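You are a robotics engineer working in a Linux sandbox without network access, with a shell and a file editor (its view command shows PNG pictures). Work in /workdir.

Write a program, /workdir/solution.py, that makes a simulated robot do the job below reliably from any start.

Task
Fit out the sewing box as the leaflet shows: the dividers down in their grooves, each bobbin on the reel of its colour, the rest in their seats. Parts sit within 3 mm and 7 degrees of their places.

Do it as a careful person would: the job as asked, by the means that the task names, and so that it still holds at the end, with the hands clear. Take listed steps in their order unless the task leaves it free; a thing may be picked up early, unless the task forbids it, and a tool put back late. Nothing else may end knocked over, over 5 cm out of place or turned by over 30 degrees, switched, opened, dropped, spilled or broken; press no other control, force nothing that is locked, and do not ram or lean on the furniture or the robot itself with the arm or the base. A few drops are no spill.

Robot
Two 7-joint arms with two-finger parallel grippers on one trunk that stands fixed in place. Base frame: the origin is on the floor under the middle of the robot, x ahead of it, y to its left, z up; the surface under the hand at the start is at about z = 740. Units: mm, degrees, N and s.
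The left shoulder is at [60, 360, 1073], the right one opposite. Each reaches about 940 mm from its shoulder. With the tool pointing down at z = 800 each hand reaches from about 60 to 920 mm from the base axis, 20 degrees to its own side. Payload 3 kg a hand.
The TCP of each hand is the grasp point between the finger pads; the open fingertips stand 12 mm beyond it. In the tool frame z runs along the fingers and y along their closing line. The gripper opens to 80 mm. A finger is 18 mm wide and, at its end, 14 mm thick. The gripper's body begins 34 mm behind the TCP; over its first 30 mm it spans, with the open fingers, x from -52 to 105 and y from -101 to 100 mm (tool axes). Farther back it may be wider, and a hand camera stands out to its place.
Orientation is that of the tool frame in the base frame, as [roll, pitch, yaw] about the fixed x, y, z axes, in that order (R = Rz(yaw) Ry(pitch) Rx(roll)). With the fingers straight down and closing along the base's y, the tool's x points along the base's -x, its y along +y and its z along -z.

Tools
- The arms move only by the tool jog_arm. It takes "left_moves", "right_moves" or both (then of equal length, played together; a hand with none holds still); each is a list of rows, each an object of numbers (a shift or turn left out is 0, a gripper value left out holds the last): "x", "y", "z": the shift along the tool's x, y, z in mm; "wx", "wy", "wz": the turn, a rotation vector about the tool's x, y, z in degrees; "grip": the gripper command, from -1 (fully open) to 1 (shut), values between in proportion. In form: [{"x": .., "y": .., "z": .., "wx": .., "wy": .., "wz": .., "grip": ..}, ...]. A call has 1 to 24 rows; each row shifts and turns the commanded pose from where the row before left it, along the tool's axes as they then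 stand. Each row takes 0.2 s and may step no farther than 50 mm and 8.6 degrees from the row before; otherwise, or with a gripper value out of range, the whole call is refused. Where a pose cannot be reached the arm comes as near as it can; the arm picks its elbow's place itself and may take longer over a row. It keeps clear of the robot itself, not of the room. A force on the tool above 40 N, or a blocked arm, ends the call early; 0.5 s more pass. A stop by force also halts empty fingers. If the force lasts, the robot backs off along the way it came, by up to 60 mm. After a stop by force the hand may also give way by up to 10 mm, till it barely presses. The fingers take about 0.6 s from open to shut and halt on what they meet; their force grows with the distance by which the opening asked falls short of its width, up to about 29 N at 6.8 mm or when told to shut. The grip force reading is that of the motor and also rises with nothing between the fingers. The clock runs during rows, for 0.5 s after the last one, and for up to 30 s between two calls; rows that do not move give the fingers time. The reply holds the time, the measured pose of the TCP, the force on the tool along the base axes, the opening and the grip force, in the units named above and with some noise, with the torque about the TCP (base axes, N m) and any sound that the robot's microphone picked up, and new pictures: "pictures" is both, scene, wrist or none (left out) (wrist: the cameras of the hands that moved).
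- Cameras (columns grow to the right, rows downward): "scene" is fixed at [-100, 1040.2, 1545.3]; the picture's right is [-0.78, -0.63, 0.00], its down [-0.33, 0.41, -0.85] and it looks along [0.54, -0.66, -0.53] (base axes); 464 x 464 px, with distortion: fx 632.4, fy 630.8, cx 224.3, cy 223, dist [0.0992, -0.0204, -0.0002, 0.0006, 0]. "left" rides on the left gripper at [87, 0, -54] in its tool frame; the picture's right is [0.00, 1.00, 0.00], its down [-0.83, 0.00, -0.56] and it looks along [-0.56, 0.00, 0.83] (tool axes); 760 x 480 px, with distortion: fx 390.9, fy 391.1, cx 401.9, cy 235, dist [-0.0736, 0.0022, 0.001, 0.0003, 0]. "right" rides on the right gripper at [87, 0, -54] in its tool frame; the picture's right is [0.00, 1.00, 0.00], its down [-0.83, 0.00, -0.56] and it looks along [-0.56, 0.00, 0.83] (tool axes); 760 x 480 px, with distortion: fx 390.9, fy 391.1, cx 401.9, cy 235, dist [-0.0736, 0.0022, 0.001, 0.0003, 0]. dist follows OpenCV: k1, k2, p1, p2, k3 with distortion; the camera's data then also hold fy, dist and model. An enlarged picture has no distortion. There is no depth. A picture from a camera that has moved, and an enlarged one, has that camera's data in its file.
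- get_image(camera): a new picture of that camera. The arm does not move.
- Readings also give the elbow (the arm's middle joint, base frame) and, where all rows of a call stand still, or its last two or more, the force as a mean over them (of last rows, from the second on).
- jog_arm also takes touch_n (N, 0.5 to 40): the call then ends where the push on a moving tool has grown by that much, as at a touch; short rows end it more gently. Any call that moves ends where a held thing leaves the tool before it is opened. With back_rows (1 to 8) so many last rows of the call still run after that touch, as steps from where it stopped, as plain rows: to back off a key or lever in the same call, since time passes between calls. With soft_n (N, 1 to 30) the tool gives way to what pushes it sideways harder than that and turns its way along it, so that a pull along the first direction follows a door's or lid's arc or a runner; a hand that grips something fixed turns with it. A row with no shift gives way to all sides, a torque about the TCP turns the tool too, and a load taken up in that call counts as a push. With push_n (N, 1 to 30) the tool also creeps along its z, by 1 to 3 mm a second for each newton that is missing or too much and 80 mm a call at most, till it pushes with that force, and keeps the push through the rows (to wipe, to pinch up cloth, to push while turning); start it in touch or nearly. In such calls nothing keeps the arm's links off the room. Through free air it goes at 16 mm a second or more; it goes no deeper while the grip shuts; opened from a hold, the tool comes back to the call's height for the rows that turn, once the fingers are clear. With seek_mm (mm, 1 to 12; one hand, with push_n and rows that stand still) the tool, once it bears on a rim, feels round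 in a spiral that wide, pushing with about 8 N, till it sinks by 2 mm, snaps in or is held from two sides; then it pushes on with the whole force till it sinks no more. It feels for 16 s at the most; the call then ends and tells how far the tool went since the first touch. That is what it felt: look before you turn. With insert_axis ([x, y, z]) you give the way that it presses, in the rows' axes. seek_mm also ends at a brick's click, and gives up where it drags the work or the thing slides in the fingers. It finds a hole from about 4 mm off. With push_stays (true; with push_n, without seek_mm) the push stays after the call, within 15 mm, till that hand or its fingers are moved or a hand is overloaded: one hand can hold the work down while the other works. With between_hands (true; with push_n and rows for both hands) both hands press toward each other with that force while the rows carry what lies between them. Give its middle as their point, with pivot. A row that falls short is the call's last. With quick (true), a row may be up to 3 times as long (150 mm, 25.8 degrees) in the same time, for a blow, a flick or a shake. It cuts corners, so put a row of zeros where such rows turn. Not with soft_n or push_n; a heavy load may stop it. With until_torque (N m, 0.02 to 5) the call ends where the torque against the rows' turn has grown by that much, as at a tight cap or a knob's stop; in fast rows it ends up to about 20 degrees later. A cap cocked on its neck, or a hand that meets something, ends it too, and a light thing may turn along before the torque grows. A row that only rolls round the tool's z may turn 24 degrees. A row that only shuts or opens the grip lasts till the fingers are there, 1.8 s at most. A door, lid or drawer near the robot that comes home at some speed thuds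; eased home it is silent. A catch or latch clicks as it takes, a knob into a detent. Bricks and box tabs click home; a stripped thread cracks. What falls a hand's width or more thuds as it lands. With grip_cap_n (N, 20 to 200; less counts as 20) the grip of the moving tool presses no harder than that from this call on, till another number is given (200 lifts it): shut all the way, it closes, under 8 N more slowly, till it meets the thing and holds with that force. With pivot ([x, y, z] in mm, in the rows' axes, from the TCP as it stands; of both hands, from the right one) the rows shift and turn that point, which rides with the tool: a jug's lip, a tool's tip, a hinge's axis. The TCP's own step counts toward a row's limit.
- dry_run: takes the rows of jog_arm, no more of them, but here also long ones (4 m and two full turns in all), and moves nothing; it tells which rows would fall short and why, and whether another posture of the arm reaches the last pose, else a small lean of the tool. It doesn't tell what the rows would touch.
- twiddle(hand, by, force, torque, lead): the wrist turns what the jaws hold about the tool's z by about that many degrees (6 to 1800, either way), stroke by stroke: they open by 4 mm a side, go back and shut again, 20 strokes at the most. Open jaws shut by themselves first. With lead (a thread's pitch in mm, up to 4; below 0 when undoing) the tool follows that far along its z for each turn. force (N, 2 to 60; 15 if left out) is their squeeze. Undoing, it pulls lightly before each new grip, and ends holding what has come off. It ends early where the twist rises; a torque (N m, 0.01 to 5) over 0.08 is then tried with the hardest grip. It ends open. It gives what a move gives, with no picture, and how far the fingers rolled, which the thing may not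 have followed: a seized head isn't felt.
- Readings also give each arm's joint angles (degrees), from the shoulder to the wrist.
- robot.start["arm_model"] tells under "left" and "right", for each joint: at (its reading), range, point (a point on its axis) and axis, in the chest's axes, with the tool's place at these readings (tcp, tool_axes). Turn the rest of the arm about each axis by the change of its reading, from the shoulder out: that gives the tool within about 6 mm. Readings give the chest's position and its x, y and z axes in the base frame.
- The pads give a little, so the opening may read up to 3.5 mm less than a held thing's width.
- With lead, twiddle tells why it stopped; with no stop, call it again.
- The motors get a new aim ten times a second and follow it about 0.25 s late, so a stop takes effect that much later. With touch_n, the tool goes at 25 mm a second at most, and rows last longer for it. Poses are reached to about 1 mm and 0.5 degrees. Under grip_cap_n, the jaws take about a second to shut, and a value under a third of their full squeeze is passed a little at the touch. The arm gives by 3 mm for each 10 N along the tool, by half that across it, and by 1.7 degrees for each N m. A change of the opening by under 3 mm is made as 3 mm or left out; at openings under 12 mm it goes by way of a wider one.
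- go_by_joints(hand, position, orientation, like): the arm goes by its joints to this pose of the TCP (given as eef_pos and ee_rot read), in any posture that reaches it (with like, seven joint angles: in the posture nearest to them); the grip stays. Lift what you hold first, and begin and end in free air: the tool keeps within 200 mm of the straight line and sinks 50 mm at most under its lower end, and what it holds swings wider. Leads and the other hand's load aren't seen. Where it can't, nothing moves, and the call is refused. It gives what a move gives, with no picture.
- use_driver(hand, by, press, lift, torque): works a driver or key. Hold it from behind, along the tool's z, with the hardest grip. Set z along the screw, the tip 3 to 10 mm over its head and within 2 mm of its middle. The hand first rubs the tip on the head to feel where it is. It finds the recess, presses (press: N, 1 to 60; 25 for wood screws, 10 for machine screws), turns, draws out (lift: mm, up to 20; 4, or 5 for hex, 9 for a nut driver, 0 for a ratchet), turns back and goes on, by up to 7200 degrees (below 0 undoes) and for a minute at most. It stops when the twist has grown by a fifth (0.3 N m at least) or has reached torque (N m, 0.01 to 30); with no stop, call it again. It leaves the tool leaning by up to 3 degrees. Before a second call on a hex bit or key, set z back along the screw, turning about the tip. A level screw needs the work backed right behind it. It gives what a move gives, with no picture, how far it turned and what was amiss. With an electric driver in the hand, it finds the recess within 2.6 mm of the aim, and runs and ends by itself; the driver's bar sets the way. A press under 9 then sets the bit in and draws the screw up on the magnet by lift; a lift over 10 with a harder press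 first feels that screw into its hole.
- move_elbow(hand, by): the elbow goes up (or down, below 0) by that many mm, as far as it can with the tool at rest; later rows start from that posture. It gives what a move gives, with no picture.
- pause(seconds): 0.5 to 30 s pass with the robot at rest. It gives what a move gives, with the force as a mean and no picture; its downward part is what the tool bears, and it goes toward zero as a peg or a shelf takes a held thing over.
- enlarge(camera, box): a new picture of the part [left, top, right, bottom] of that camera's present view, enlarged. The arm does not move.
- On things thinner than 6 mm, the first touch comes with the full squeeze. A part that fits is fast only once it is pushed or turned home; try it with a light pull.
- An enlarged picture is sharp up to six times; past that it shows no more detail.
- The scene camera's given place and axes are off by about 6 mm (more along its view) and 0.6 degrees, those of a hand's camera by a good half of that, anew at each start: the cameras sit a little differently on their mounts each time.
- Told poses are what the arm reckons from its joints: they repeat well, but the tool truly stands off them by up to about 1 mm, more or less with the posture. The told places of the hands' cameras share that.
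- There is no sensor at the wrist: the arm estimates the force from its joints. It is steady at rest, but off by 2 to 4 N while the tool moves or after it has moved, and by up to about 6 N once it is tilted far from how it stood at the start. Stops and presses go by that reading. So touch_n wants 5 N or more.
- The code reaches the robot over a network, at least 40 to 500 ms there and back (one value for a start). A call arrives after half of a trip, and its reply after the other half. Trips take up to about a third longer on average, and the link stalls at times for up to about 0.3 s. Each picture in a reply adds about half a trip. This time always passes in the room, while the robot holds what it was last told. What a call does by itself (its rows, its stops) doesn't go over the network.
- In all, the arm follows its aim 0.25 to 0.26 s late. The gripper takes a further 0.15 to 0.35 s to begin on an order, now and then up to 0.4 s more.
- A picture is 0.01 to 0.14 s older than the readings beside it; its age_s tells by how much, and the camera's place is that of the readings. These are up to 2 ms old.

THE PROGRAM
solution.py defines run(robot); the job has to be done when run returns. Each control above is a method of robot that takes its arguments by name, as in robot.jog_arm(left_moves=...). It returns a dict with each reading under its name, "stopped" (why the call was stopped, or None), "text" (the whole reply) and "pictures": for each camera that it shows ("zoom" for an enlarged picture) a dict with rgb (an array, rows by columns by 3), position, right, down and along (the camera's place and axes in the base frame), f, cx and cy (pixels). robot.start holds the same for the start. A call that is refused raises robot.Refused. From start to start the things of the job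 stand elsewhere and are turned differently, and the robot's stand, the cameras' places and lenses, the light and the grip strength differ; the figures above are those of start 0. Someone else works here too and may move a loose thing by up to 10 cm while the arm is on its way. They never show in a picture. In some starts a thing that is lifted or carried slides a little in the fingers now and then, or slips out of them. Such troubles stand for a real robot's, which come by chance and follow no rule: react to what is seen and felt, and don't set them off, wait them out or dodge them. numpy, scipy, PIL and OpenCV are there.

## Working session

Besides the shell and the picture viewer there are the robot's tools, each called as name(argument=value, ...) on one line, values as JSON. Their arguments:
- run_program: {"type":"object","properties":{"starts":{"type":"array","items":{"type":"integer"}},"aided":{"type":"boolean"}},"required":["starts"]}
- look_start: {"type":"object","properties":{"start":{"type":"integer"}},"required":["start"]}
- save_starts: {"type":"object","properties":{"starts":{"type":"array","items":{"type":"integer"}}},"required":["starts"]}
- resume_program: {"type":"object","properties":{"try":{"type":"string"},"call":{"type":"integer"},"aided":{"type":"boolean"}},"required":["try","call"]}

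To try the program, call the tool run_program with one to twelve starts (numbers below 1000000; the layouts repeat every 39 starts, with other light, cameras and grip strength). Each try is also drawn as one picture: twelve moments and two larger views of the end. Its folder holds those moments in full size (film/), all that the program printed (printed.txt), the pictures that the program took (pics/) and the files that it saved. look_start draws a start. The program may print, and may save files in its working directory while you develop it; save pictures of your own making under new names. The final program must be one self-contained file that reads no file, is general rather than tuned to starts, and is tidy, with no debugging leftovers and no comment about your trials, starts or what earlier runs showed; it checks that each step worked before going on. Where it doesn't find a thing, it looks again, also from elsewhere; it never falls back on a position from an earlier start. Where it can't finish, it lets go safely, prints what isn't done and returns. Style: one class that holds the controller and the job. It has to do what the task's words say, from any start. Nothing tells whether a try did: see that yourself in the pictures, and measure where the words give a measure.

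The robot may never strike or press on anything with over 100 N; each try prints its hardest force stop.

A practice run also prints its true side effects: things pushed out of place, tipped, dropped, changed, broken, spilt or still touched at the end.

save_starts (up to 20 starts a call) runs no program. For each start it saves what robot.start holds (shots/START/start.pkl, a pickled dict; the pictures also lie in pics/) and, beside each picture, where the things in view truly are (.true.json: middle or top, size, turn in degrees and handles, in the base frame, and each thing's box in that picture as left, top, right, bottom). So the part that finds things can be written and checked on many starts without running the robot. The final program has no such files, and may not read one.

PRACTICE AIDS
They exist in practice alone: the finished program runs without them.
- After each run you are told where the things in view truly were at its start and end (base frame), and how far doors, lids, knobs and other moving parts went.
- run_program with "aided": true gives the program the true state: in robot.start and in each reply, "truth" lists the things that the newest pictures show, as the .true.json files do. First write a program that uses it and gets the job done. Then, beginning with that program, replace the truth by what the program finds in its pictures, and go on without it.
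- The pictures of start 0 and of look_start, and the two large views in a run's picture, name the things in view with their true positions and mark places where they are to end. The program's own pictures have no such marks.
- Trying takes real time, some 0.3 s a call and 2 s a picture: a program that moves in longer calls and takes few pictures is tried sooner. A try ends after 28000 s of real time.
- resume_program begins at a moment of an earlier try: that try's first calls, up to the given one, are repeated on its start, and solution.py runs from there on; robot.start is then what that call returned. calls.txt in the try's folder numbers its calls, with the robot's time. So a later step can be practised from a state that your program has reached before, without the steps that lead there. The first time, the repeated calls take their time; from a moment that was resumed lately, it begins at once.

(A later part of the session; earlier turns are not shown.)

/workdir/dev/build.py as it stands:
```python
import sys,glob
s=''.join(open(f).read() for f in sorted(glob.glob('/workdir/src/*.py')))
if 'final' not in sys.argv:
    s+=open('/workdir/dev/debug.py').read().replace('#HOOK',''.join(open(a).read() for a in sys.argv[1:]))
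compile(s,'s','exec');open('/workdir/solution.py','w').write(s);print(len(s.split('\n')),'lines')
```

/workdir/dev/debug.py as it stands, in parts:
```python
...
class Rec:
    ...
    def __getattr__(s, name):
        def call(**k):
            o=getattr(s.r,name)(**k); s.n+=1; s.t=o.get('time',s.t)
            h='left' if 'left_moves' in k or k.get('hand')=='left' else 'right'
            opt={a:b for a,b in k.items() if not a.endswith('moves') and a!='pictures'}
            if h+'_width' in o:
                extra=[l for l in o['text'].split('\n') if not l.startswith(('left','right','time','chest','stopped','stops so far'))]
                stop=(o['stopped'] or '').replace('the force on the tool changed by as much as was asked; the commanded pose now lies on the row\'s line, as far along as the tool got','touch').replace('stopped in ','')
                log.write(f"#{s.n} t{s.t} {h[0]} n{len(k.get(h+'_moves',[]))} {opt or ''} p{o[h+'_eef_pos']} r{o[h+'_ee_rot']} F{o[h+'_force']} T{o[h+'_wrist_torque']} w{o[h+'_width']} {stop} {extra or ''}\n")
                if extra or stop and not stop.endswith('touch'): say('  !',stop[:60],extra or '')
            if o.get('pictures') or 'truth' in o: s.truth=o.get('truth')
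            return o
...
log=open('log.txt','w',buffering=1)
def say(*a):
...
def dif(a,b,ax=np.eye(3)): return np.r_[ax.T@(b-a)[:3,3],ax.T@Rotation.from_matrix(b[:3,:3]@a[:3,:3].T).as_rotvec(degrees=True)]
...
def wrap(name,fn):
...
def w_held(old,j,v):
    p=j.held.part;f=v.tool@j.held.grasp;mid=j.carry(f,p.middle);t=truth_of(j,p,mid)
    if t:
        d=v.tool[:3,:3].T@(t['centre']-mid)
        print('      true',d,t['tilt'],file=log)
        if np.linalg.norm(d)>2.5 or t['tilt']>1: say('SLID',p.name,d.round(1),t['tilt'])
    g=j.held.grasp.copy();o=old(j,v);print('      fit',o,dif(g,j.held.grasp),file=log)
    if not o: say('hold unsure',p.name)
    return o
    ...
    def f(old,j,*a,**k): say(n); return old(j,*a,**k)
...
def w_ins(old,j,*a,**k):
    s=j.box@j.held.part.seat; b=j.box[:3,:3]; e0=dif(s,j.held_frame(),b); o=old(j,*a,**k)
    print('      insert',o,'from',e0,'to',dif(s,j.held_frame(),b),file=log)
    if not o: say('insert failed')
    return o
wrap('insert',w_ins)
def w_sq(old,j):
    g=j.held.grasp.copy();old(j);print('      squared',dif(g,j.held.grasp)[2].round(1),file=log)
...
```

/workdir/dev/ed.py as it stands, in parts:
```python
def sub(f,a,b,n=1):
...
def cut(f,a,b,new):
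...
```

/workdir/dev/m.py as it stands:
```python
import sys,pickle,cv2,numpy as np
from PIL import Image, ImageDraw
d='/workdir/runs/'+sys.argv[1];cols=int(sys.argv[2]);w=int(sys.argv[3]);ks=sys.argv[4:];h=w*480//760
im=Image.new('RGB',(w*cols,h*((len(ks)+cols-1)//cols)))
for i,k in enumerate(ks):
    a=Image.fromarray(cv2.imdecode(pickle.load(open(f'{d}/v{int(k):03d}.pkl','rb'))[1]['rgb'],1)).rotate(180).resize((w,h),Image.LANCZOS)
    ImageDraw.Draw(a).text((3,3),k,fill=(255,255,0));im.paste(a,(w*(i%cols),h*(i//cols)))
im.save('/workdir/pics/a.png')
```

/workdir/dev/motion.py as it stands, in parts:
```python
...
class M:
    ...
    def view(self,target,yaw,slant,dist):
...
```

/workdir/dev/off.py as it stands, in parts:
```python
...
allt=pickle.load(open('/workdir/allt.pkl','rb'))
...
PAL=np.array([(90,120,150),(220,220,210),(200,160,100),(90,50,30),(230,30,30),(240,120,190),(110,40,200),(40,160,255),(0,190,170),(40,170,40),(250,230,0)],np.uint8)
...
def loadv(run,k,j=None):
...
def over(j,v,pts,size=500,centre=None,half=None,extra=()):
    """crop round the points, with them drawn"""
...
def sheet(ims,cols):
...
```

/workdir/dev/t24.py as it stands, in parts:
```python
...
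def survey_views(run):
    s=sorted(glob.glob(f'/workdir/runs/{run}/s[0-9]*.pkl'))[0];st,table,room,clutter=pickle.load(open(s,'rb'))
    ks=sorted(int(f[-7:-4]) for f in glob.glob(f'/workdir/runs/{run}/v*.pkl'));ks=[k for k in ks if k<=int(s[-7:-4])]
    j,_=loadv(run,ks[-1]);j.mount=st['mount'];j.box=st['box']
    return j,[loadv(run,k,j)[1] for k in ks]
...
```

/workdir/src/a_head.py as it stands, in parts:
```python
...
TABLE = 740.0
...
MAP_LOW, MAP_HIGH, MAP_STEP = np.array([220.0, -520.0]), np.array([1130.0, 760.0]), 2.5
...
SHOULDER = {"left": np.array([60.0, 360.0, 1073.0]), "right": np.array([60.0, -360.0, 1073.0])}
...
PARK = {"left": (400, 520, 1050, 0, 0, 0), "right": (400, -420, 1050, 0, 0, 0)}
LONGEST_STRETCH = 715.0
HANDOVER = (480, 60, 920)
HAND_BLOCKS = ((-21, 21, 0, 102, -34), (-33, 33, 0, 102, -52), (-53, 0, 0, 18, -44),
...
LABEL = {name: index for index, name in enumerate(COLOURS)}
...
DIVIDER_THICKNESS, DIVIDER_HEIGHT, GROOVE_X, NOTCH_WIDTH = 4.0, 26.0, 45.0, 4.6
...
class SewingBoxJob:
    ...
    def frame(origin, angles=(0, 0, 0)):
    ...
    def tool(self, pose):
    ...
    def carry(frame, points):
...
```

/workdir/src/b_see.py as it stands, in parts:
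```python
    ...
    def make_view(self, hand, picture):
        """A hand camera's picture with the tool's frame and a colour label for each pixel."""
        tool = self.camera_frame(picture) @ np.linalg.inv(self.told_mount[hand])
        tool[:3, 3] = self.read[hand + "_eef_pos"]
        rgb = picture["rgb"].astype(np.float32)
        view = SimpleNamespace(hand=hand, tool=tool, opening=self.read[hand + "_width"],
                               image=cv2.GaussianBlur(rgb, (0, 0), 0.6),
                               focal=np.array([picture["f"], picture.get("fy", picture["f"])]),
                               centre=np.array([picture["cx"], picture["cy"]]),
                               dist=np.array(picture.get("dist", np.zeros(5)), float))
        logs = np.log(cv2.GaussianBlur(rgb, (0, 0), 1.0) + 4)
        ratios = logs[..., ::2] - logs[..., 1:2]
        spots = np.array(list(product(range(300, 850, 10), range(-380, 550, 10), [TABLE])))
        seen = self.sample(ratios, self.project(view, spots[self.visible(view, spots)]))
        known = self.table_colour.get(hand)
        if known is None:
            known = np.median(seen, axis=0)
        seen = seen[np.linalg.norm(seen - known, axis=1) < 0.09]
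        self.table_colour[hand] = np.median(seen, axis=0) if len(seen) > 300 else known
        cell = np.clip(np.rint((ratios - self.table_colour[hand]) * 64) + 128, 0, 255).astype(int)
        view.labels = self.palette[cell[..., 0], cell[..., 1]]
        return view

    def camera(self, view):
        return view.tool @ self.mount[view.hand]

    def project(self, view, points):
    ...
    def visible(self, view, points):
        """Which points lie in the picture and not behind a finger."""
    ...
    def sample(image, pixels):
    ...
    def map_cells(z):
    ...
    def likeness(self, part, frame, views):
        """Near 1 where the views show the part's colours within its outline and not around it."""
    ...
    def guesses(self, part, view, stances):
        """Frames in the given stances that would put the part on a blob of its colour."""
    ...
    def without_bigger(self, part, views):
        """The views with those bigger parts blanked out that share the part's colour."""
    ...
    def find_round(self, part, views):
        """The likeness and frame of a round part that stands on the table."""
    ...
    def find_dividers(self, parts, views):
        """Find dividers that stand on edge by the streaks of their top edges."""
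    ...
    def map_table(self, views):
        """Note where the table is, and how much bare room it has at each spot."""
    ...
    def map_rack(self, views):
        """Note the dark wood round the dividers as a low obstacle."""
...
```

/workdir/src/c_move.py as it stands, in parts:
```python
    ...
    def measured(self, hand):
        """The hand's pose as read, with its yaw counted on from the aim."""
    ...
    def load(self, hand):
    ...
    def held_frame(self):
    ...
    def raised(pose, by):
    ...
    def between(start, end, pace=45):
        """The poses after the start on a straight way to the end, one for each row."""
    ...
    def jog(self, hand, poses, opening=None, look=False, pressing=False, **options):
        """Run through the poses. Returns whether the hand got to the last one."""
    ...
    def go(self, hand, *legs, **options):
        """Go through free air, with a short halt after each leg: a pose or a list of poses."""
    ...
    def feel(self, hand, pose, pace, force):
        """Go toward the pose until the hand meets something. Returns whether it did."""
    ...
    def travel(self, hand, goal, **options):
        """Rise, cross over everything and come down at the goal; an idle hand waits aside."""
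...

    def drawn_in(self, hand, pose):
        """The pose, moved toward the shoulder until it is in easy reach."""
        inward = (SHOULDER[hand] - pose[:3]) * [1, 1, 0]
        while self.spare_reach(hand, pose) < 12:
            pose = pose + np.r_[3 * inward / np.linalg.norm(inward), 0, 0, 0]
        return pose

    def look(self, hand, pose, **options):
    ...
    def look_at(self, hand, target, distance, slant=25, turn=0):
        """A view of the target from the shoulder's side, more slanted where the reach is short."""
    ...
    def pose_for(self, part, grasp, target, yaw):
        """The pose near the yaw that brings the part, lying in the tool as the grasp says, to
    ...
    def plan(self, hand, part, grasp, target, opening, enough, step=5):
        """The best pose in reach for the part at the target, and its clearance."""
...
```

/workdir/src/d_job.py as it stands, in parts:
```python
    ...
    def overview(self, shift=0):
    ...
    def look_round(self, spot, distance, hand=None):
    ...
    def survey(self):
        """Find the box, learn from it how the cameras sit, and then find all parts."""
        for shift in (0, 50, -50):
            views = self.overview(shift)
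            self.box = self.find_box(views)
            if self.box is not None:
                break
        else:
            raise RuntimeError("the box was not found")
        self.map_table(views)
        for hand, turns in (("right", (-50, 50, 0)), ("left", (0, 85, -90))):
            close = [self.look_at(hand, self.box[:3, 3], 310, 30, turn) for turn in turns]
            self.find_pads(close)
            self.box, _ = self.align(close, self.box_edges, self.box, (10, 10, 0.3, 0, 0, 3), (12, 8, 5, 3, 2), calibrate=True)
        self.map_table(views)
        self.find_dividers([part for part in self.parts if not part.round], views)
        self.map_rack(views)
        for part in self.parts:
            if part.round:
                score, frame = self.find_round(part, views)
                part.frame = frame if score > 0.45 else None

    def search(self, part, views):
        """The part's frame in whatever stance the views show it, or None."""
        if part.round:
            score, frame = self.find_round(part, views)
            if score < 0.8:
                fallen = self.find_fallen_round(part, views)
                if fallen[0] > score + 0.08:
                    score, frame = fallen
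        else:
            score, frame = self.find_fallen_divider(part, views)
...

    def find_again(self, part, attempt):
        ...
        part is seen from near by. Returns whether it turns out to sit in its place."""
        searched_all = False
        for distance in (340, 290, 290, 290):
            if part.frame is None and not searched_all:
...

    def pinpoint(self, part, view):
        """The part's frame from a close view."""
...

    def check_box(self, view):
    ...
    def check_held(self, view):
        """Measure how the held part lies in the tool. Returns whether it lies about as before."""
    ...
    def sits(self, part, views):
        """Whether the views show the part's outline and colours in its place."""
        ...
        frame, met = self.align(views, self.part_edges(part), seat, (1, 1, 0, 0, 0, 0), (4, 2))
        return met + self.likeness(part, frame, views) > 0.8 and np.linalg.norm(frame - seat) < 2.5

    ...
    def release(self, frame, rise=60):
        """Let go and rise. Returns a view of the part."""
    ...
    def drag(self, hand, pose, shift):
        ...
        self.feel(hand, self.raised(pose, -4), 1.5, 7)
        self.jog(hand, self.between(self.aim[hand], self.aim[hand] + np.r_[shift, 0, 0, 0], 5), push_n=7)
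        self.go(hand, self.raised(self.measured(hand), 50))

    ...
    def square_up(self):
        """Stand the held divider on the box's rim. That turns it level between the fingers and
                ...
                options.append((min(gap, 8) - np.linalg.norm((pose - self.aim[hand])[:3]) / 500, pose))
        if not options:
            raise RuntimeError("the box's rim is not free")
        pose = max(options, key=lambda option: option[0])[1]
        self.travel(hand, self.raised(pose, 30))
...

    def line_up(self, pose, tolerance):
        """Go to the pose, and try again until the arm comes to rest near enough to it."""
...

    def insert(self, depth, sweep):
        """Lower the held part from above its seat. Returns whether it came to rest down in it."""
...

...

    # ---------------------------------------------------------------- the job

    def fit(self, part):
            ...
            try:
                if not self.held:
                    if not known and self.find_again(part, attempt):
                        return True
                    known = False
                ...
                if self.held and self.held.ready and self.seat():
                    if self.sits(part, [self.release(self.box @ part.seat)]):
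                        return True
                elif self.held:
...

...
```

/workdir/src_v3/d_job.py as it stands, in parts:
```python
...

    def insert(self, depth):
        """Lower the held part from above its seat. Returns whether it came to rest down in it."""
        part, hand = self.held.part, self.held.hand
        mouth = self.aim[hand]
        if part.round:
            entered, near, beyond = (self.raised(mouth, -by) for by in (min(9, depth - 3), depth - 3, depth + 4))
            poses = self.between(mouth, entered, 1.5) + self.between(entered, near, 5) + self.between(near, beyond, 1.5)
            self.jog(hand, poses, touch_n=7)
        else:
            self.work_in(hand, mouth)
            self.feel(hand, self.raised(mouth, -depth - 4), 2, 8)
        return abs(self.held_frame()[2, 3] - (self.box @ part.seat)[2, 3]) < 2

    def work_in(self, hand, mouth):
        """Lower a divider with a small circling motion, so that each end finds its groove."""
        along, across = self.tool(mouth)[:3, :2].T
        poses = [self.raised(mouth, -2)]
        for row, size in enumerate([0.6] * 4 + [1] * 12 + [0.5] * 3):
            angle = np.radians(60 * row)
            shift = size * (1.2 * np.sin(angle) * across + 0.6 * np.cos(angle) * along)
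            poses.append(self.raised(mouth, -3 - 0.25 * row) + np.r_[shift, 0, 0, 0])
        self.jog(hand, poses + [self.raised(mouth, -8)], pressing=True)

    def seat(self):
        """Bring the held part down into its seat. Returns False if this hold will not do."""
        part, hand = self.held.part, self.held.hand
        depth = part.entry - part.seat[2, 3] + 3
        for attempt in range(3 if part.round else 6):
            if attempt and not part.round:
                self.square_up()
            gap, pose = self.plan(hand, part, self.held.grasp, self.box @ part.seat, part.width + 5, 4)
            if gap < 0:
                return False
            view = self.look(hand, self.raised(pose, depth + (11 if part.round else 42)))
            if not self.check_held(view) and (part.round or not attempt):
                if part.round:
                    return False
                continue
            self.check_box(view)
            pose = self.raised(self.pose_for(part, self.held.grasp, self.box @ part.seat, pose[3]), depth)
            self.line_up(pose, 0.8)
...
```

```bash
cd /workdir/dev; cat > t25.py <<'EOF'
from t24 import *
j,vs=survey_views('028_start14');p=j.P['blue reel'];f=j.frame((927,-141,740))
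print([round(j.likeness(p,f,[v]),2) for v in vs[:8]], j.sample(j.table.T,(f[:2,3]-MAP_LOW)/MAP_STEP), j.likeness(p,f,vs[:8]))
ims=[]
for v in vs[5:8]:
    c=j.project(v,f[:3,3]);a=over(j,v,j.carry(f,p.hull[::9]),300,c,70);v.rgb=PAL[v.labels];ims+=[a,over(j,v,j.carry(f,p.hull[::90]),300,c,70)]
t=cv2.resize(j.table.astype(np.uint8)*200,(300,300));c=((f[:2,3]-MAP_LOW)/MAP_STEP/j.table.shape*300).astype(int);t=np.dstack([t]*3);cv2.circle(t,(int(c[1]),int(c[0])),3,(255,0,0),-1);ims.append(t)
sheet(ims,4)
EOF
python3 t25.py
```

```text
[0.0, 0.0, 0.0, np.float64(0.32), 0.0, 0.0, np.float64(0.79), np.float64(0.69)] True 0.7521476468412206
```

View /workdir/pics/a.png

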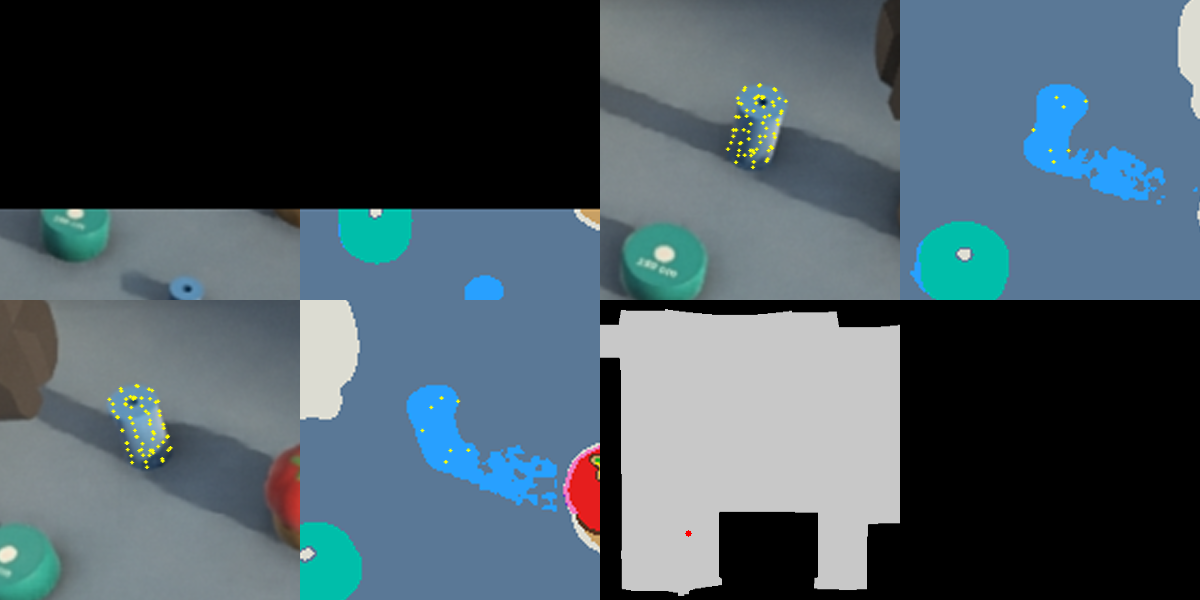

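```bash
cd /workdir/dev; cat >> t25.py <<'EOF'
for k,v in enumerate(vs[:8]):
    for g in j.guesses(p,v,[j.frame((0,0,740))]): print(k,g[:2,3],round(j.likeness(p,g,[v]),2))
EOF
python3 t25.py | awk '$NF>0.1'
```

```text
[0.0, 0.0, 0.0, np.float64(0.32), 0.0, 0.0, np.float64(0.79), np.float64(0.69)] True 0.7521476468412206
3 [ 772.23 -139.98] 0.3
4 [ 764.12 -154.1 ] 0.34
5 [472.53 246.86] 0.17
5 [ 763.12 -146.41] 0.34
6 [568.25  72.63] 0.14
6 [ 770.49 -146.3 ] 0.39
7 [560.82  -0.31] 0.46
7 [587.53 -94.54] 0.18
7 [589.47 -21.66] 0.13
7 [ 772.29 -151.72] 0.48
```

```bash
cd /workdir/dev; cat > t26.py <<'EOF'
from t24 import *
runs=[r.split('/')[-1] for r in sorted(glob.glob('/workdir/runs/02[4-8]*')+glob.glob('/workdir/runs/016*')+glob.glob('/workdir/runs/013*'))]
ims=[];seen=set()
for run in runs:
    s=int(run.split('start')[1])
    if s in seen: continue
    try: j,vs=survey_views(run)
    except Exception as e:
        try:
            ks=sorted(int(f[-7:-4]) for f in glob.glob(f'/workdir/runs/{run}/v*.pkl'));j,_=loadv(run,ks[15]);vs=[loadv(run,k,j)[1] for k in ks[:8]];j.map_table(vs)
        except Exception as e: print(run,e);continue
    seen.add(s);T=allt[s%39];A=[];Bb=[]
    for v in vs[:8]:
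        logs=np.log(cv2.GaussianBlur(v.rgb.astype(np.float32),(0,0),1.)+4);r=logs[...,::2]-logs[...,1:2]-j.table_colour[v.hand]
        cells=j.map_cells(TABLE)[j.room>0];cells=cells[j.visible(v,cells)];b=logs[...,1]-np.median(j.sample(logs[...,1],j.project(v,cells)));F=np.dstack([r,b])
        cells=j.map_cells(TABLE)[cv2.erode(j.table.astype(np.uint8),np.ones((25,25)))>0];cells=cells[j.visible(v,cells)]
        for t in T.values():
            cells=cells[np.linalg.norm(cells[:,:2]-t['centre'][:2],axis=1)>(170 if 'box' in t['name'] else 55)]
        q=j.sample(F,j.project(v,cells));l=j.sample(v.labels,j.project(v,cells));Bb.append(q[(l==LABEL['blue'])|(l==0)])
        for n,p in(('blue cotton reel','blue reel'),('blue bobbin','blue bobbin')):
            p=j.P[p];f=j.frame(np.r_[T[n]['centre'][:2],740]);pts=j.carry(f,p.points*[.7,.7,.9]+[0,0,1]);pts=pts[j.visible(v,pts)][::7]
            A.append(j.sample(F,j.project(v,pts)))
    A=np.vstack(A);Bb=np.vstack(Bb);im=np.zeros((200,250,3),np.uint8)
    for P,c in((Bb,(130,130,130)),(A,(0,160,255))):
        u=(P[:,1]-P[:,0])/np.sqrt(2);x=np.clip((u+.2)*250,0,249).astype(int);y=np.clip((1-P[:,2])*80,0,199).astype(int);im[y,x]=c
    im[80]=60;im[:,50]=60;im[:,int(.31*250)]=(120,0,0);im[:,int(.4*250)]=(0,90,0);cv2.putText(im,str(s),(5,15),0,.5,(255,255,255));ims.append(im)
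sheet(ims,5);print(len(ims))
EOF
python3 t26.py
```

```text
Traceback (most recent call last):
  File "/workdir/dev/t26.py", line 15, in <module>
    cells=j.map_cells(TABLE)[j.room>0];cells=cells[j.visible(v,cells)];b=logs[...,1]-np.median(j.sample(logs[...,1],j.project(v,cells)));F=np.dstack([r,b])
          ~~~~~~~~~~~~~~~~~~^^^^^^^^^^
IndexError: boolean index did not match indexed array along axis 0; size of axis is 364 but size of corresponding boolean axis is 344
```

```bash
cd /workdir/dev; sed -i 's/    seen.add(s);T=/    j.map_table(vs[:8]);seen.add(s);T=/' t26.py; python3 t26.py
```

```text
20
```

View /workdir/pics/a.png

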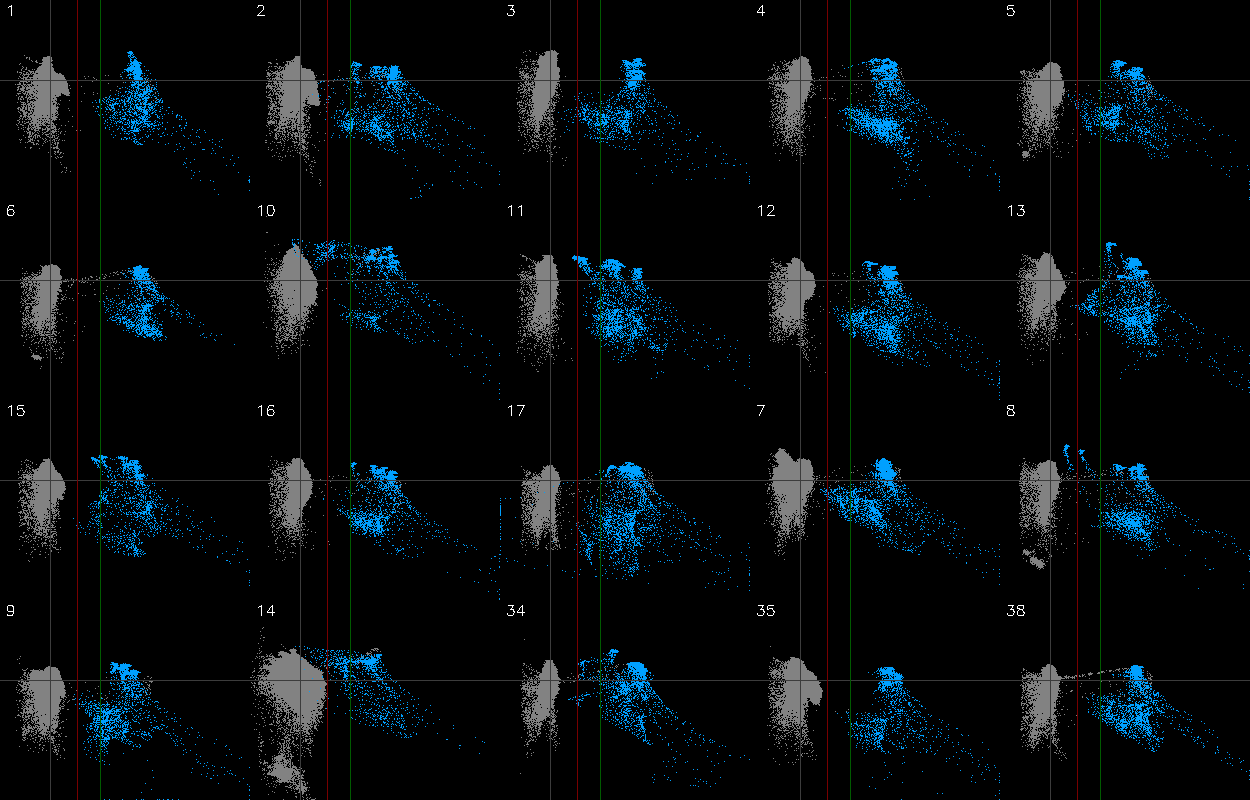

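```bash
cd /workdir/dev; python3 - <<'EOF'
import pickle,glob,numpy as np
st=pickle.load(open('/workdir/shots/5/start.pkl','rb'));print([j['range'] for j in st['arm_model']['left']['joints']] if 'joints' in st['arm_model']['left'] else st['arm_model']['left'].keys())
print([k for k in st if 'joint' in k], st['left_joint angles'], st['right_joint angles'])
for f in sorted(glob.glob('/workdir/runs/028_start5/v*.pkl')):
    k=int(f[-7:-4])
    if k in(18,32,37,49,50,51,56,59,66,67,75,123,139,183,192):
        h,p,r,s=pickle.load(open(f,'rb'));print(k,h,r[h+'_eef_pos'],r[h+'_ee_rot'],r[h+'_joint angles'],r[h+'_elbow'])
# extreme joints over all runs
J={'left':[],'right':[]}
for f in glob.glob('/workdir/runs/02[78]*/v*.pkl'):
    if 'start5/' in f: continue
    h,p,r,s=pickle.load(open(f,'rb'));J[h].append(r[h+'_joint angles']+[r[h+'_elbow'][2]])
for h in J: print(h,np.min(J[h],0),np.max(J[h],0))
EOF
```

```text
dict_keys(['at', 'range', 'point', 'axis', 'slides', 'tcp', 'tool_axes'])
['left_joint angles', 'right_joint angles'] [13.9, -10.8, 5.6, 133.8, 1.2, 57.0, 18.6] [6.8, -4.5, 5.2, 133.1, 0.5, 51.4, 11.6]
18 left [527.5, 272.5, 948.1] [-179.8, -4.2, 70.7] [12.3, -1.7, -0.8, 140.9, -6.4, 40.6, -92.9] [132.0, 345.9, 1391.1]
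32 left [628.8, 453.6, 890.4] [-179.9, 0.2, 166.4] [5.0, 19.9, -14.5, 121.6, 8.0, 39.1, -28.4] [244.0, 365.0, 1343.0]
37 left [480.7, 248.1, 847.9] [-179.9, 0.0, -175.3] [26.9, 7.4, -11.3, 149.8, 3.9, 23.0, 16.8] [175.0, 319.9, 1376.1]
49 left [445.2, 262.3, 995.3] [179.8, -9.1, -115.1] [20.6, -19.0, -9.4, 150.5, 7.4, 50.8, 71.8] [39.9, 382.1, 1397.9]
50 left [407.2, 329.7, 996.1] [-180.0, -9.2, 175.0] [25.7, -25.7, -20.8, 153.5, -9.7, 60.4, 8.0] [12.1, 415.8, 1391.1]
51 left [456.9, 388.8, 996.0] [179.8, -8.9, 105.1] [32.6, -22.4, -33.6, 149.7, -25.8, 54.6, -57.6] [37.1, 428.9, 1391.0]
59 left [466.2, 418.6, 995.4] [-180.0, -9.0, 109.4] [51.7, -28.5, -55.6, 146.3, -37.3, 60.2, -48.6] [44.9, 489.0, 1373.0]
66 left [421.8, 356.5, 995.1] [-179.8, -9.1, 179.5] [52.5, -33.8, -51.2, 150.3, -26.8, 64.9, 22.4] [30.1, 504.1, 1364.0]
67 left [467.2, 419.7, 996.3] [179.9, -8.9, 109.4] [62.4, -38.2, -64.5, 144.8, -46.6, 67.2, -41.8] [48.2, 543.0, 1343.1]
75 left [466.5, 420.6, 996.0] [179.9, -8.8, 109.6] [68.3, -47.1, -68.4, 143.9, -53.5, 74.0, -36.7] [53.1, 584.1, 1309.9]
123 left [465.0, 425.4, 995.7] [-180.0, -8.7, 110.2] [80.3, -76.7, -70.7, 141.5, -70.5, 99.0, -25.8] [85.9, 670.1, 1172.0]
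139 left [479.4, 248.2, 848.1] [180.0, -0.3, -175.4] [107.4, -55.8, -99.2, 143.3, -74.0, 58.1, 67.7] [218.2, 591.9, 1239.8]
183 left [467.0, 360.0, 846.9] [-179.9, 0.1, -176.2] [86.2, -67.7, -95.7, 147.8, -82.3, 68.1, 55.2] [122.8, 659.9, 1186.0]
192 left [330.7, 299.8, 830.2] [158.2, -0.3, 104.9] [130.0, 36.0, -74.8, 170.7, 118.4, 15.3, -133.4] [-10.2, 153.0, 1316.0]
left [ -36.   -59.8 -131.6   55.5  -61.5   12.2 -170.8 1129.9] [ 154.7   67.4   51.8  173.8   61.5   93.3   96.  1400. ]
right [ -13.   -18.1  -56.8   43.5 -141.5    1.8 -186.3 1063. ] [  82.8   79.6   34.3  147.2   43.5   87.1   85.6 1399.2]
```

```bash
cd /workdir/dev; python3 - <<'EOF'
import pickle,glob,numpy as np
st=pickle.load(open('/workdir/shots/5/start.pkl','rb'));print(st['arm_model']['left']['range'],st['arm_model']['right']['range'])
R={h:np.array(st['arm_model'][h]['range']) for h in('left','right')}
for run in sorted(glob.glob('/workdir/runs/02[4678]*')):
    if run.endswith('start5'): continue
    out=[]
    for f in sorted(glob.glob(run+'/v*.pkl')):
        h,p,r,s=pickle.load(open(f,'rb'));q=np.array(r[h+'_joint angles']);m=np.minimum(q-R[h][:,0],R[h][:,1]-q)
        if m.min()<8 or abs(q[0])>90 or abs(q[2])>90: out.append(f"{f[-7:-4]}{h[0]} {np.round(r[h+'_eef_pos']).astype(int)} {q.round().astype(int)}")
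    print(run[-11:],len(out),*out[:3],sep=' | ')
EOF
```

```text
[[-164.0, 164.0], [-99.0, 99.0], [-164.0, 164.0], [6.0, 174.0], [-164.0, 164.0], [-33.0, 179.0], [-209.0, 119.0]] [[-164.0, 164.0], [-99.0, 99.0], [-164.0, 164.0], [6.0, 174.0], [-164.0, 164.0], [-33.0, 179.0], [-209.0, 119.0]]
/024_start2 | 0
026_start12 | 5 | 236l [469 242 995] [ 94 -42 -70 142 -51  71 -38] | 250l [ 412 -192  823] [ 93  47 -40 100  40  48 -26] | 261l [454 161 994] [ 126   39 -107  139   50   70   39]
027_start17 | 0
028_start13 | 0
028_start14 | 0
/028_start3 | 18 | 064l [337 257 859] [ 50 -17 -39 174 -30  22  49] | 068l [336 257 849] [ 68 -18 -61 172 -45  23  58] | 069l [702 273 836] [ 145  -49 -132  102  -47   52   25]
028_start34 | 0
028_start35 | 1 | 094l [310 160 837] [ 32  -5   7 170   2  14  -3]
028_start38 | 0
/028_start8 | 0
```

```bash
cd /workdir; cp -r src src_v4; PYTHONPATH=dev python3 - <<'EOF'
from ed import *
# shadows
cut(B,'''        spots = np.array(list(product(range(300, 850, 10)''','''        return view
''','''        spots = np.array(list(product(range(300, 850, 10), range(-380, 550, 10), [TABLE])))
        pixels = self.project(view, spots[self.visible(view, spots)])
        seen = self.sample(ratios, pixels)
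        known = self.table_colour[hand] if hand in self.table_colour else np.median(seen, axis=0)
        bare = np.linalg.norm(seen - known, axis=1) < 0.09
        self.table_colour[hand] = np.median(seen[bare], axis=0) if bare.sum() > 300 else known
        tint = ratios - self.table_colour[hand]
        cell = np.clip(np.rint(tint * 64) + 128, 0, 255).astype(int)
        view.labels = self.palette[cell[..., 0], cell[..., 1]]
        if bare.any():
            shaded = logs[..., 1] < np.median(self.sample(logs[..., 1], pixels[bare]))
            faint = (view.labels == LABEL["blue"]) & (np.linalg.norm(tint, axis=-1) < 0.15)
            view.labels[shaded & faint] = LABEL["table"]
''')
EOF
cat dev/ed.py; sed -n 18,48p src/b_see.py
```

```text
def sub(f,a,b,n=1):
    s=open(f).read(); assert s.count(a)>=1,(f,a); open(f,'w').write(s.replace(a,b) if n==0 else s.replace(a,b,n))
def cut(f,a,b,new):
    s=open(f).read(); i=s.index(a); k=s.index(b,i) if b else len(s); open(f,'w').write(s[:i]+new+s[k:])
A,B,C,D=['/workdir/src/'+x for x in('a_head.py','b_see.py','c_move.py','d_job.py')]
G='/workdir/dev/debug.py'
        return out

    def make_view(self, hand, picture):
        """A hand camera's picture with the tool's frame and a colour label for each pixel."""
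        tool = self.camera_frame(picture) @ np.linalg.inv(self.told_mount[hand])
        tool[:3, 3] = self.read[hand + "_eef_pos"]
        rgb = picture["rgb"].astype(np.float32)
        view = SimpleNamespace(hand=hand, tool=tool, opening=self.read[hand + "_width"],
                               image=cv2.GaussianBlur(rgb, (0, 0), 0.6),
                               focal=np.array([picture["f"], picture.get("fy", picture["f"])]),
                               centre=np.array([picture["cx"], picture["cy"]]),
                               dist=np.array(picture.get("dist", np.zeros(5)), float))
        logs = np.log(cv2.GaussianBlur(rgb, (0, 0), 1.0) + 4)
        ratios = logs[..., ::2] - logs[..., 1:2]
        spots = np.array(list(product(range(300, 850, 10), range(-380, 550, 10), [TABLE])))
        pixels = self.project(view, spots[self.visible(view, spots)])
        seen = self.sample(ratios, pixels)
        known = self.table_colour[hand] if hand in self.table_colour else np.median(seen, axis=0)
        bare = np.linalg.norm(seen - known, axis=1) < 0.09
        self.table_colour[hand] = np.median(seen[bare], axis=0) if bare.sum() > 300 else known
        tint = ratios - self.table_colour[hand]
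        cell = np.clip(np.rint(tint * 64) + 128, 0, 255).astype(int)
        view.labels = self.palette[cell[..., 0], cell[..., 1]]
        if bare.any():
            shaded = logs[..., 1] < np.median(self.sample(logs[..., 1], pixels[bare]))
            faint = (view.labels == LABEL["blue"]) & (np.linalg.norm(tint, axis=-1) < 0.15)
            view.labels[shaded & faint] = LABEL["table"]
        return view

    def camera(self, view):
        return view.tool @ self.mount[view.hand]
```

```bash
cd /workdir; PYTHONPATH=dev python3 - <<'EOF'
from ed import *
# survey: bigger first, second look
cut(D,'''        self.map_table(views)
        self.find_dividers(''','''    def search(''','''        self.map_table(views)
        self.find_parts(views)
        if any(part.frame is None for part in self.parts):
            self.find_parts(views + self.overview(-30))
        self.map_rack(views)

    def find_parts(self, views):
        self.find_dividers([part for part in self.parts if not part.round], views)
        for part in sorted(self.parts, key=lambda part: -part.middle[2]):
            if part.round:
                score, frame = self.find_round(part, self.without_bigger(part, views))
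                part.frame = frame if score > 0.45 else None

''')
sub(D,'''        if part.round:
            score, frame = self.find_round(part, views)
            if score < 0.8:''','''        if part.round:
            views = self.without_bigger(part, views)
            score, frame = self.find_round(part, views)
            if score < 0.8:''')
cut(D,'''        searched_all = False
''','''    def pinpoint(''','''        self.check_box(self.look_at("left", self.box[:3, 3], 330))
        searched_all = False
        for distance in (340, 290, 290, 290):
            if part.frame is None and not searched_all:
                part.frame, searched_all = self.search(part, self.overview(20 * (attempt % 3))), True
            if part.frame is None:
                break
            spot = self.carry(part.frame, part.middle)
            part.frame = self.search(part, self.look_round(spot, distance))
            if part.frame is not None and np.linalg.norm((self.carry(part.frame, part.middle) - spot)[:2]) < 110:
                break
        seat = self.box @ part.seat
        if part.frame is None or np.linalg.norm((part.frame - seat)[:3, 3]) < 8:
            if self.sits(part, self.look_round(seat[:3, 3], 290)):
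                return True
        if part.frame is None:
            raise RuntimeError("it was not found")
        return False

''')
sub(D,"views) > 0.8 and np","views) > 0.7 and np")
# drag
sub(D,'''        self.jog(hand, self.between(self.aim[hand], self.aim[hand] + np.r_[shift, 0, 0, 0], 5), push_n=7)
''','''        self.jog(hand, [self.raised(self.aim[hand], -2)], pressing=True)
        self.feel(hand, self.aim[hand] + np.r_[shift, 0, 0, 0], 4, 15)
''')
# square_up
sub(D,'''        if not options:
            raise RuntimeError("the box's rim is not free")
''','''        if not options:
            return
''')
cut(D,'''    def insert(self''','''    # ---------------------------------------------------------------- the job''','''    def insert(self, depth):
        """Lower the held part from above its seat. Returns how high over it the part stops."""
        part, hand = self.held.part, self.held.hand
        mouth = self.aim[hand]
        if part.round:
            entered, near, beyond = (self.raised(mouth, -by) for by in (min(9, depth - 3), depth - 3, depth + 4))
            poses = self.between(mouth, entered, 1.5) + self.between(entered, near, 5) + self.between(near, beyond, 1.5)
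            self.jog(hand, poses, touch_n=7)
        else:
            self.work_in(hand, mouth)
            self.feel(hand, self.raised(mouth, -depth - 4), 2, 8)
        return (self.held_frame() - self.box @ part.seat)[2, 3]

    def work_in(self, hand, mouth):
        """Lower a divider with a small circling motion that sweeps a little lengthwise, so that
        each end finds its groove."""
        along, across = self.tool(mouth)[:3, :2].T
        poses = [self.raised(mouth, -2)]
        for row, share in enumerate(np.linspace(0, 1, 43)):
            angle, size = np.radians(60 * row), min(0.5 + 2 * share, 1, 3.5 - 3 * share)
            ahead = 0.6 * size * np.cos(angle) + 1.6 * np.sin(2 * np.pi * share)
            shift = ahead * along + 1.2 * size * np.sin(angle) * across
            poses.append(self.raised(mouth, -3 - 4.5 * share) + np.r_[shift, 0, 0, 0])
        self.jog(hand, poses + [self.raised(mouth, -8)], pressing=True)

    def press_home(self, part, hand):
        """Press on a divider with the shut fingertips. Returns whether it is right down."""
        pose = self.aim[hand].copy()
        pose[2] = part.frame[2, 3] + DIVIDER_HEIGHT + FINGERTIP
        self.go(hand, self.raised(pose, 15), opening=0)
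        self.feel(hand, self.raised(pose, -8), 1.5, 12)
        return self.measured(hand)[2] < pose[2] + 2

    def seat(self):
        """Bring the held part into its seat. Returns False if this hold will not do. A divider
        that sticks deep in its grooves counts as in, for pulling on it could lift the box."""
        part, hand = self.held.part, self.held.hand
        depth = part.entry - part.seat[2, 3] + 3
        for attempt in range(1 if part.round else 6):
            if attempt:
                self.square_up()
            gap, pose = self.plan(hand, part, self.held.grasp, self.box @ part.seat, part.width + 5, 4)
            if gap < 0:
                return False
            view = self.look(hand, self.raised(pose, depth + (11 if part.round else 42)))
            unmoved = self.check_held(view)
            self.check_box(view)
            if unmoved if part.round else attempt:
                self.line_up(self.raised(self.pose_for(part, self.held.grasp, self.box @ part.seat, pose[3]), depth), 0.8)
                if abs(self.insert(depth)) < (2 if part.round else 10):
                    return True
        return False

    def leave(self):
        """Let go of the part in its seat. Returns whether it is felt and seen to sit there."""
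        part, hand = self.held.part, self.held.hand
        view = self.release(self.box @ part.seat)
        pose = self.aim[hand]
        down = part.round or self.press_home(part, hand)
        if not part.round:
            view = self.look(hand, pose, opening=20)
        return down and self.sits(part, [view])

''')
sub(D,'''                if not self.held:
                    if not known''','''                if not self.held:
                    self.untwist()
                    if not known''')
sub(D,'''                    if self.sits(part, [self.release(self.box @ part.seat)]):
''','''                    if self.leave():
''')
sub(C,'''    def drawn_in(self''','''    def untwist(self):
        """Bring an arm that has worked itself into an odd posture back to a plain one, aside."""
        for hand in SHOULDER:
            if abs(self.read[hand + "_joint angles"][2]) > 60:
                with suppress(RuntimeError):
                    self.travel(hand, np.array(PARK[hand], float))
                self.jog(hand, self.between(self.aim[hand], self.raised(self.aim[hand], PARK[hand][2] - self.aim[hand][2])))
                self.read.update(self.robot.go_by_joints(hand=hand, position=PARK[hand][:3], orientation=(180, 0, 180),
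                                                         like=self.robot.start[hand + "_joint angles"]))
                self.aim[hand] = np.array(PARK[hand], float)
                self.aim[hand] = self.measured(hand)

    def drawn_in(self''')
sub(A,'''HANDOVER =''','''FINGERTIP = 12.0
HANDOVER =''')
sub(G,'''    print('      insert',o,'from',e0,'to',dif(s,j.held_frame(),b),file=log)
    if not o: say('insert failed')
''','''    print('      insert',round(o,1),'from',e0,'to',dif(s,j.held_frame(),b),file=log)
    if abs(o)>2: say('insert stopped at',round(o,1))
''')
sub(G,'''def w_sq(''','''def w_press(old,j,p,h):
    o=old(j,p,h);print('      pressed',o,round(j.measured(h)[2]-p.frame[2,3]-38,1),file=log);o or say('not down');return o
wrap('press_home',w_press)
def w_sq(''')
sub(G,'''            if h+'_width' in o:''','''            if name=='go_by_joints': say('by joints',h,o[h+'_joint angles'])
            if h+'_width' in o:''')
sub(G,"    if not o: say('hold unsure',p.name)","    if not o and p.round: say('hold unsure',p.name)")
EOF
python3 dev/build.py; cd dev;  python3 t24.py /workdir/runs/028* /workdir/runs/027* /workdir/runs/026* /workdir/runs/024*
```

```text
1538 lines
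028_start13 []
028_start14 []
028_start3 []
028_start34 []
028_start35 []
028_start38 []
028_start5 []
028_start8 []
027_start17 []
026_start12 []
024_start2 []
```

run_program(starts=[5], aided=true)

```text
start 5: the program ran to its end; ended at 986 s after 301 calls; force stops 1, the hardest at 40 N; side effects: none; picture: runs/029_start5/film.png
truly, at the start (base frame, mm): sewing box middle [504.0, 205.0, 774.0], turned -86.0 degrees; long divider middle [678.0, 480.0, 759.0], turned -13.0 degrees; short divider middle [670.0, 445.0, 759.0], turned -13.0 degrees; short divider middle [662.0, 410.0, 759.0], turned -13.0 degrees; red cotton reel middle [611.0, -71.0, 760.0], turned 34.0 degrees; red bobbin middle [584.0, -217.0, 746.0], turned -93.0 degrees; yellow cotton reel middle [795.0, -36.0, 760.0], turned -155.0 degrees; yellow bobbin middle [784.0, 254.0, 746.0], turned 43.0 degrees; green cotton reel middle [454.0, -9.0, 760.0], turned 54.0 degrees; green bobbin middle [646.0, -9.0, 746.0], turned 40.0 degrees; blue cotton reel middle [546.0, -8.0, 760.0], turned 123.0 degrees; blue bobbin middle [892.0, -96.0, 746.0], turned -158.0 degrees; purple cotton reel middle [819.0, 26.0, 760.0], turned 1.0 degrees; purple bobbin middle [790.0, -185.0, 746.0], turned 119.0 degrees; needle tube middle [704.0, -176.0, 772.0], turned 4.0 degrees; round tape measure middle [868.0, -204.0, 750.0], turned -17.0 degrees
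truly, at the end (base frame, mm): sewing box middle [503.0, 205.0, 774.0], turned -85.0 degrees; long divider middle [502.0, 205.0, 765.0], turned -85.0 degrees; short divider middle [499.0, 250.0, 765.0], turned 5.0 degrees; short divider middle [506.0, 160.0, 765.0], turned 5.0 degrees; red cotton reel middle [534.0, 317.0, 772.0], turned 4.0 degrees; red bobbin middle [534.0, 317.0, 798.0], turned -48.0 degrees; yellow cotton reel middle [537.0, 276.0, 772.0], turned -80.0 degrees; yellow bobbin middle [537.0, 276.0, 798.0], turned 28.0 degrees; green cotton reel middle [541.0, 228.0, 772.0], turned 29.0 degrees; green bobbin middle [617.0, 271.0, 746.0], turned 105.0 degrees; blue cotton reel middle [548.0, 140.0, 772.0], turned 94.0 degrees; blue bobbin middle [892.0, -96.0, 746.0], turned -158.0 degrees; purple cotton reel middle [552.0, 101.0, 772.0], turned 120.0 degrees; purple bobbin middle [790.0, -185.0, 746.0], turned 119.0 degrees; needle tube middle [704.0, -176.0, 772.0], turned 4.0 degrees; round tape measure middle [868.0, -204.0, 750.0], turned -17.0 degrees
#18 survey [503.41 205.38 739.73   0.     0.   -85.41] []
#157   ! row 7 (left hand): the held thing left the tool; the command 
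green bobbin: it slipped out of the fingers
#167 drag
#171   ! row 2 (left hand): the force on the tool passed its limit at 
#176 drag
#185 drag
#194 drag
#203 drag
#212 drag
#221 drag
#230 drag
#239 drag
#248 drag
#257 drag
#266 drag
#275 drag
#284 drag
#293 drag
#298 green bobbin False 530 s
Not done: green bobbin, blue bobbin, purple bobbin, thimble, needle tube, pincushion, tape measure
#301 end 986.2 cpu 80
```

```bash
cd /workdir; grep -h "pressed\|squared\|insert" runs/029_start5/log.txt | head -9 | cut -c1-150; sed -n '/^#156/,/^#180/p' runs/029_start5/log.txt | cut -c1-190 | grep -v "align \(find_fallen\|sits\)"; python3 dev/m.py 029_start5 3 420 165 166 167 && echo ok
```

```text
      squared 0.4
      insert -0.5 from [  -0.03    0.23   28.9     0.16    0.16 -179.82] to [  -0.68    0.19   -0.5    -0.     -0.16 -179.92]
      pressed True 0.5
      squared 0.6
      insert -0.1 from [ -0.2    0.2   28.9    0.    -0.   179.91] to [  0.17  -0.17  -0.14   0.     0.16 179.91]
      pressed True 0.5
      squared 0.5
      insert -0.1 from [ -0.13  -0.36  28.3   -0.    -0.   179.89] to [ -0.08   0.28  -0.06  -0.    -0.16 179.89]
      pressed True 0.5
#156 t457.0 l n2  p[644.9, -8.8, 800.0] r[-179.9, 0.0, 149.8] F[-1.2, -0.3, -1.2] T[0.09, -0.15, -0.03] w19.3  
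#157 t459.2 l n14  p[583.7, 130.8, 838.9] r[-179.9, 0.2, 158.6] F[0.1, 0.9, -0.2] T[-0.07, 0.04, -0.09] w0.0 row 7 (left hand): the held thing left the tool; the commanded pose is now the me
      ! row 7 (left hand): the held thing left the tool; the command 
#158 t460.5 l n1  p[583.9, 131.0, 838.7] r[-180.0, 0.1, 158.6] F[0.9, 0.6, 0.4] T[-0.07, 0.13, -0.09] w12.1  
#159 t462.1 l n4  p[583.9, 130.9, 909.5] r[-180.0, 0.1, 158.6] F[-0.6, -0.8, -0.9] T[0.16, -0.07, -0.08] w12.1  
#160 t466.2 l n12  p[444.2, 225.9, 976.6] r[-179.9, -9.1, 160.9] F[0.1, 0.2, -1.8] T[-0.02, 0.13, -0.23] w79.9  
      align check_box [-0.38  0.12  0.    0.    0.    0.04] 0.77
#161 t470.0 l n14  p[537.0, 82.7, 995.6] r[-179.9, -9.2, -133.6] F[-1.2, 0.9, -0.6] T[-0.14, -0.03, -0.03] w79.9  
#162 t474.0 l n15  p[521.9, 158.1, 996.2] r[-180.0, -8.9, 156.6] F[-0.8, -1.3, 0.3] T[0.16, 0.01, -0.14] w79.9  
#163 t478.0 l n15  p[588.9, 198.3, 995.8] r[-179.8, -9.1, 86.5] F[0.4, -0.8, -1.5] T[0.12, 0.08, -0.06] w79.9  
#164 t485.7 l n24  p[568.1, 226.5, 950.9] r[-179.9, -9.1, -120.3] F[2.0, -1.4, -1.4] T[0.12, 0.29, -0.1] w79.9  
#165 t486.6 l n1  p[568.1, 226.5, 950.8] r[-179.9, -9.1, -120.3] F[1.9, -1.5, -1.4] T[0.13, 0.28, -0.11] w79.9  
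#166 t490.6 l n15  p[546.2, 274.7, 950.9] r[180.0, -8.9, 169.9] F[0.8, -0.4, -2.3] T[0.11, 0.22, -0.06] w79.9  
#167 t494.6 l n15  p[584.0, 312.6, 950.4] r[-179.9, -8.9, 100.0] F[-1.7, -1.5, -0.4] T[0.08, -0.15, -0.08] w79.9  
    found green bobbin [592. 266. 750.] tilt 89 true [592.0, 266.0, 750.0] 90
    drag
#168 t502.8 l n17  p[592.3, 266.1, 802.4] r[180.0, 0.0, -179.9] F[0.0, -0.3, -1.0] T[0.11, 0.03, -0.2] w0.0  
#169 t505.8 l n23 {'touch_n': 7} p[592.2, 266.4, 790.1] r[180.0, 0.0, -179.9] F[0.3, -1.3, 1.2] T[0.07, 0.08, -0.02] w0.0 row 11 (left hand): touch 
#170 t506.8 l n1  p[592.3, 266.4, 790.1] r[180.0, 0.0, -179.9] F[-1.5, -0.9, 5.7] T[0.08, 0.14, -0.01] w0.0  
#171 t507.9 l n12 {'touch_n': 15} p[593.6, 266.6, 790.1] r[-179.9, -0.1, -179.9] F[1.0, -2.0, -1.6] T[0.2, 0.1, -0.07] w0.7 row 2 (left hand): the force on the tool passed its limit at 40 N 
      ! row 2 (left hand): the force on the tool passed its limit at 
#172 t509.3 l n3  p[593.1, 266.1, 839.8] r[180.0, -0.1, 180.0] F[-1.4, -1.8, 0.9] T[0.28, -0.07, -0.22] w0.0  
#173 t513.4 l n12  p[443.3, 225.9, 976.3] r[179.9, -9.0, 160.7] F[1.3, 1.4, -1.6] T[-0.1, 0.28, -0.12] w79.9  
      align check_box [ 0.    0.13  0.    0.    0.   -0.01] 0.78
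#174 t517.7 l n16  p[558.0, 207.8, 995.9] r[179.9, -9.0, -120.3] F[-0.7, 0.0, -2.3] T[-0.09, -0.09, -0.09] w79.9  
#175 t521.7 l n15  p[525.7, 277.4, 996.3] r[-180.0, -9.0, 170.0] F[-0.1, -0.4, -1.9] T[0.05, 0.14, -0.15] w79.9  
#176 t525.7 l n15  p[580.3, 332.7, 995.8] r[180.0, -9.0, 100.1] F[0.3, -0.7, 0.5] T[0.07, 0.04, -0.1] w79.9  
    found green bobbin [592. 266. 750.] tilt 90 true [592.0, 266.0, 750.0] 90
    drag
#177 t534.0 l n17  p[591.6, 265.6, 802.9] r[179.9, 0.0, -179.8] F[1.0, -0.2, -1.6] T[0.12, 0.07, -0.11] w0.0  
#178 t537.0 l n23 {'touch_n': 7} p[591.5, 265.5, 790.1] r[179.9, 0.0, -179.8] F[0.0, 0.5, 0.8] T[-0.06, 0.08, -0.11] w0.0 row 11 (left hand): touch 
#179 t538.0 l n1  p[591.5, 265.5, 790.1] r[179.9, 0.0, -179.8] F[-1.8, 1.0, 5.7] T[-0.09, 0.15, -0.12] w0.0  
#180 t539.3 l n12 {'touch_n': 15} p[593.6, 265.7, 788.9] r[179.9, 0.0, -179.8] F[0.4, 0.0, 0.0] T[0.21, 0.04, -0.08] w0.0 row 3 (left hand): touch 
ok
```

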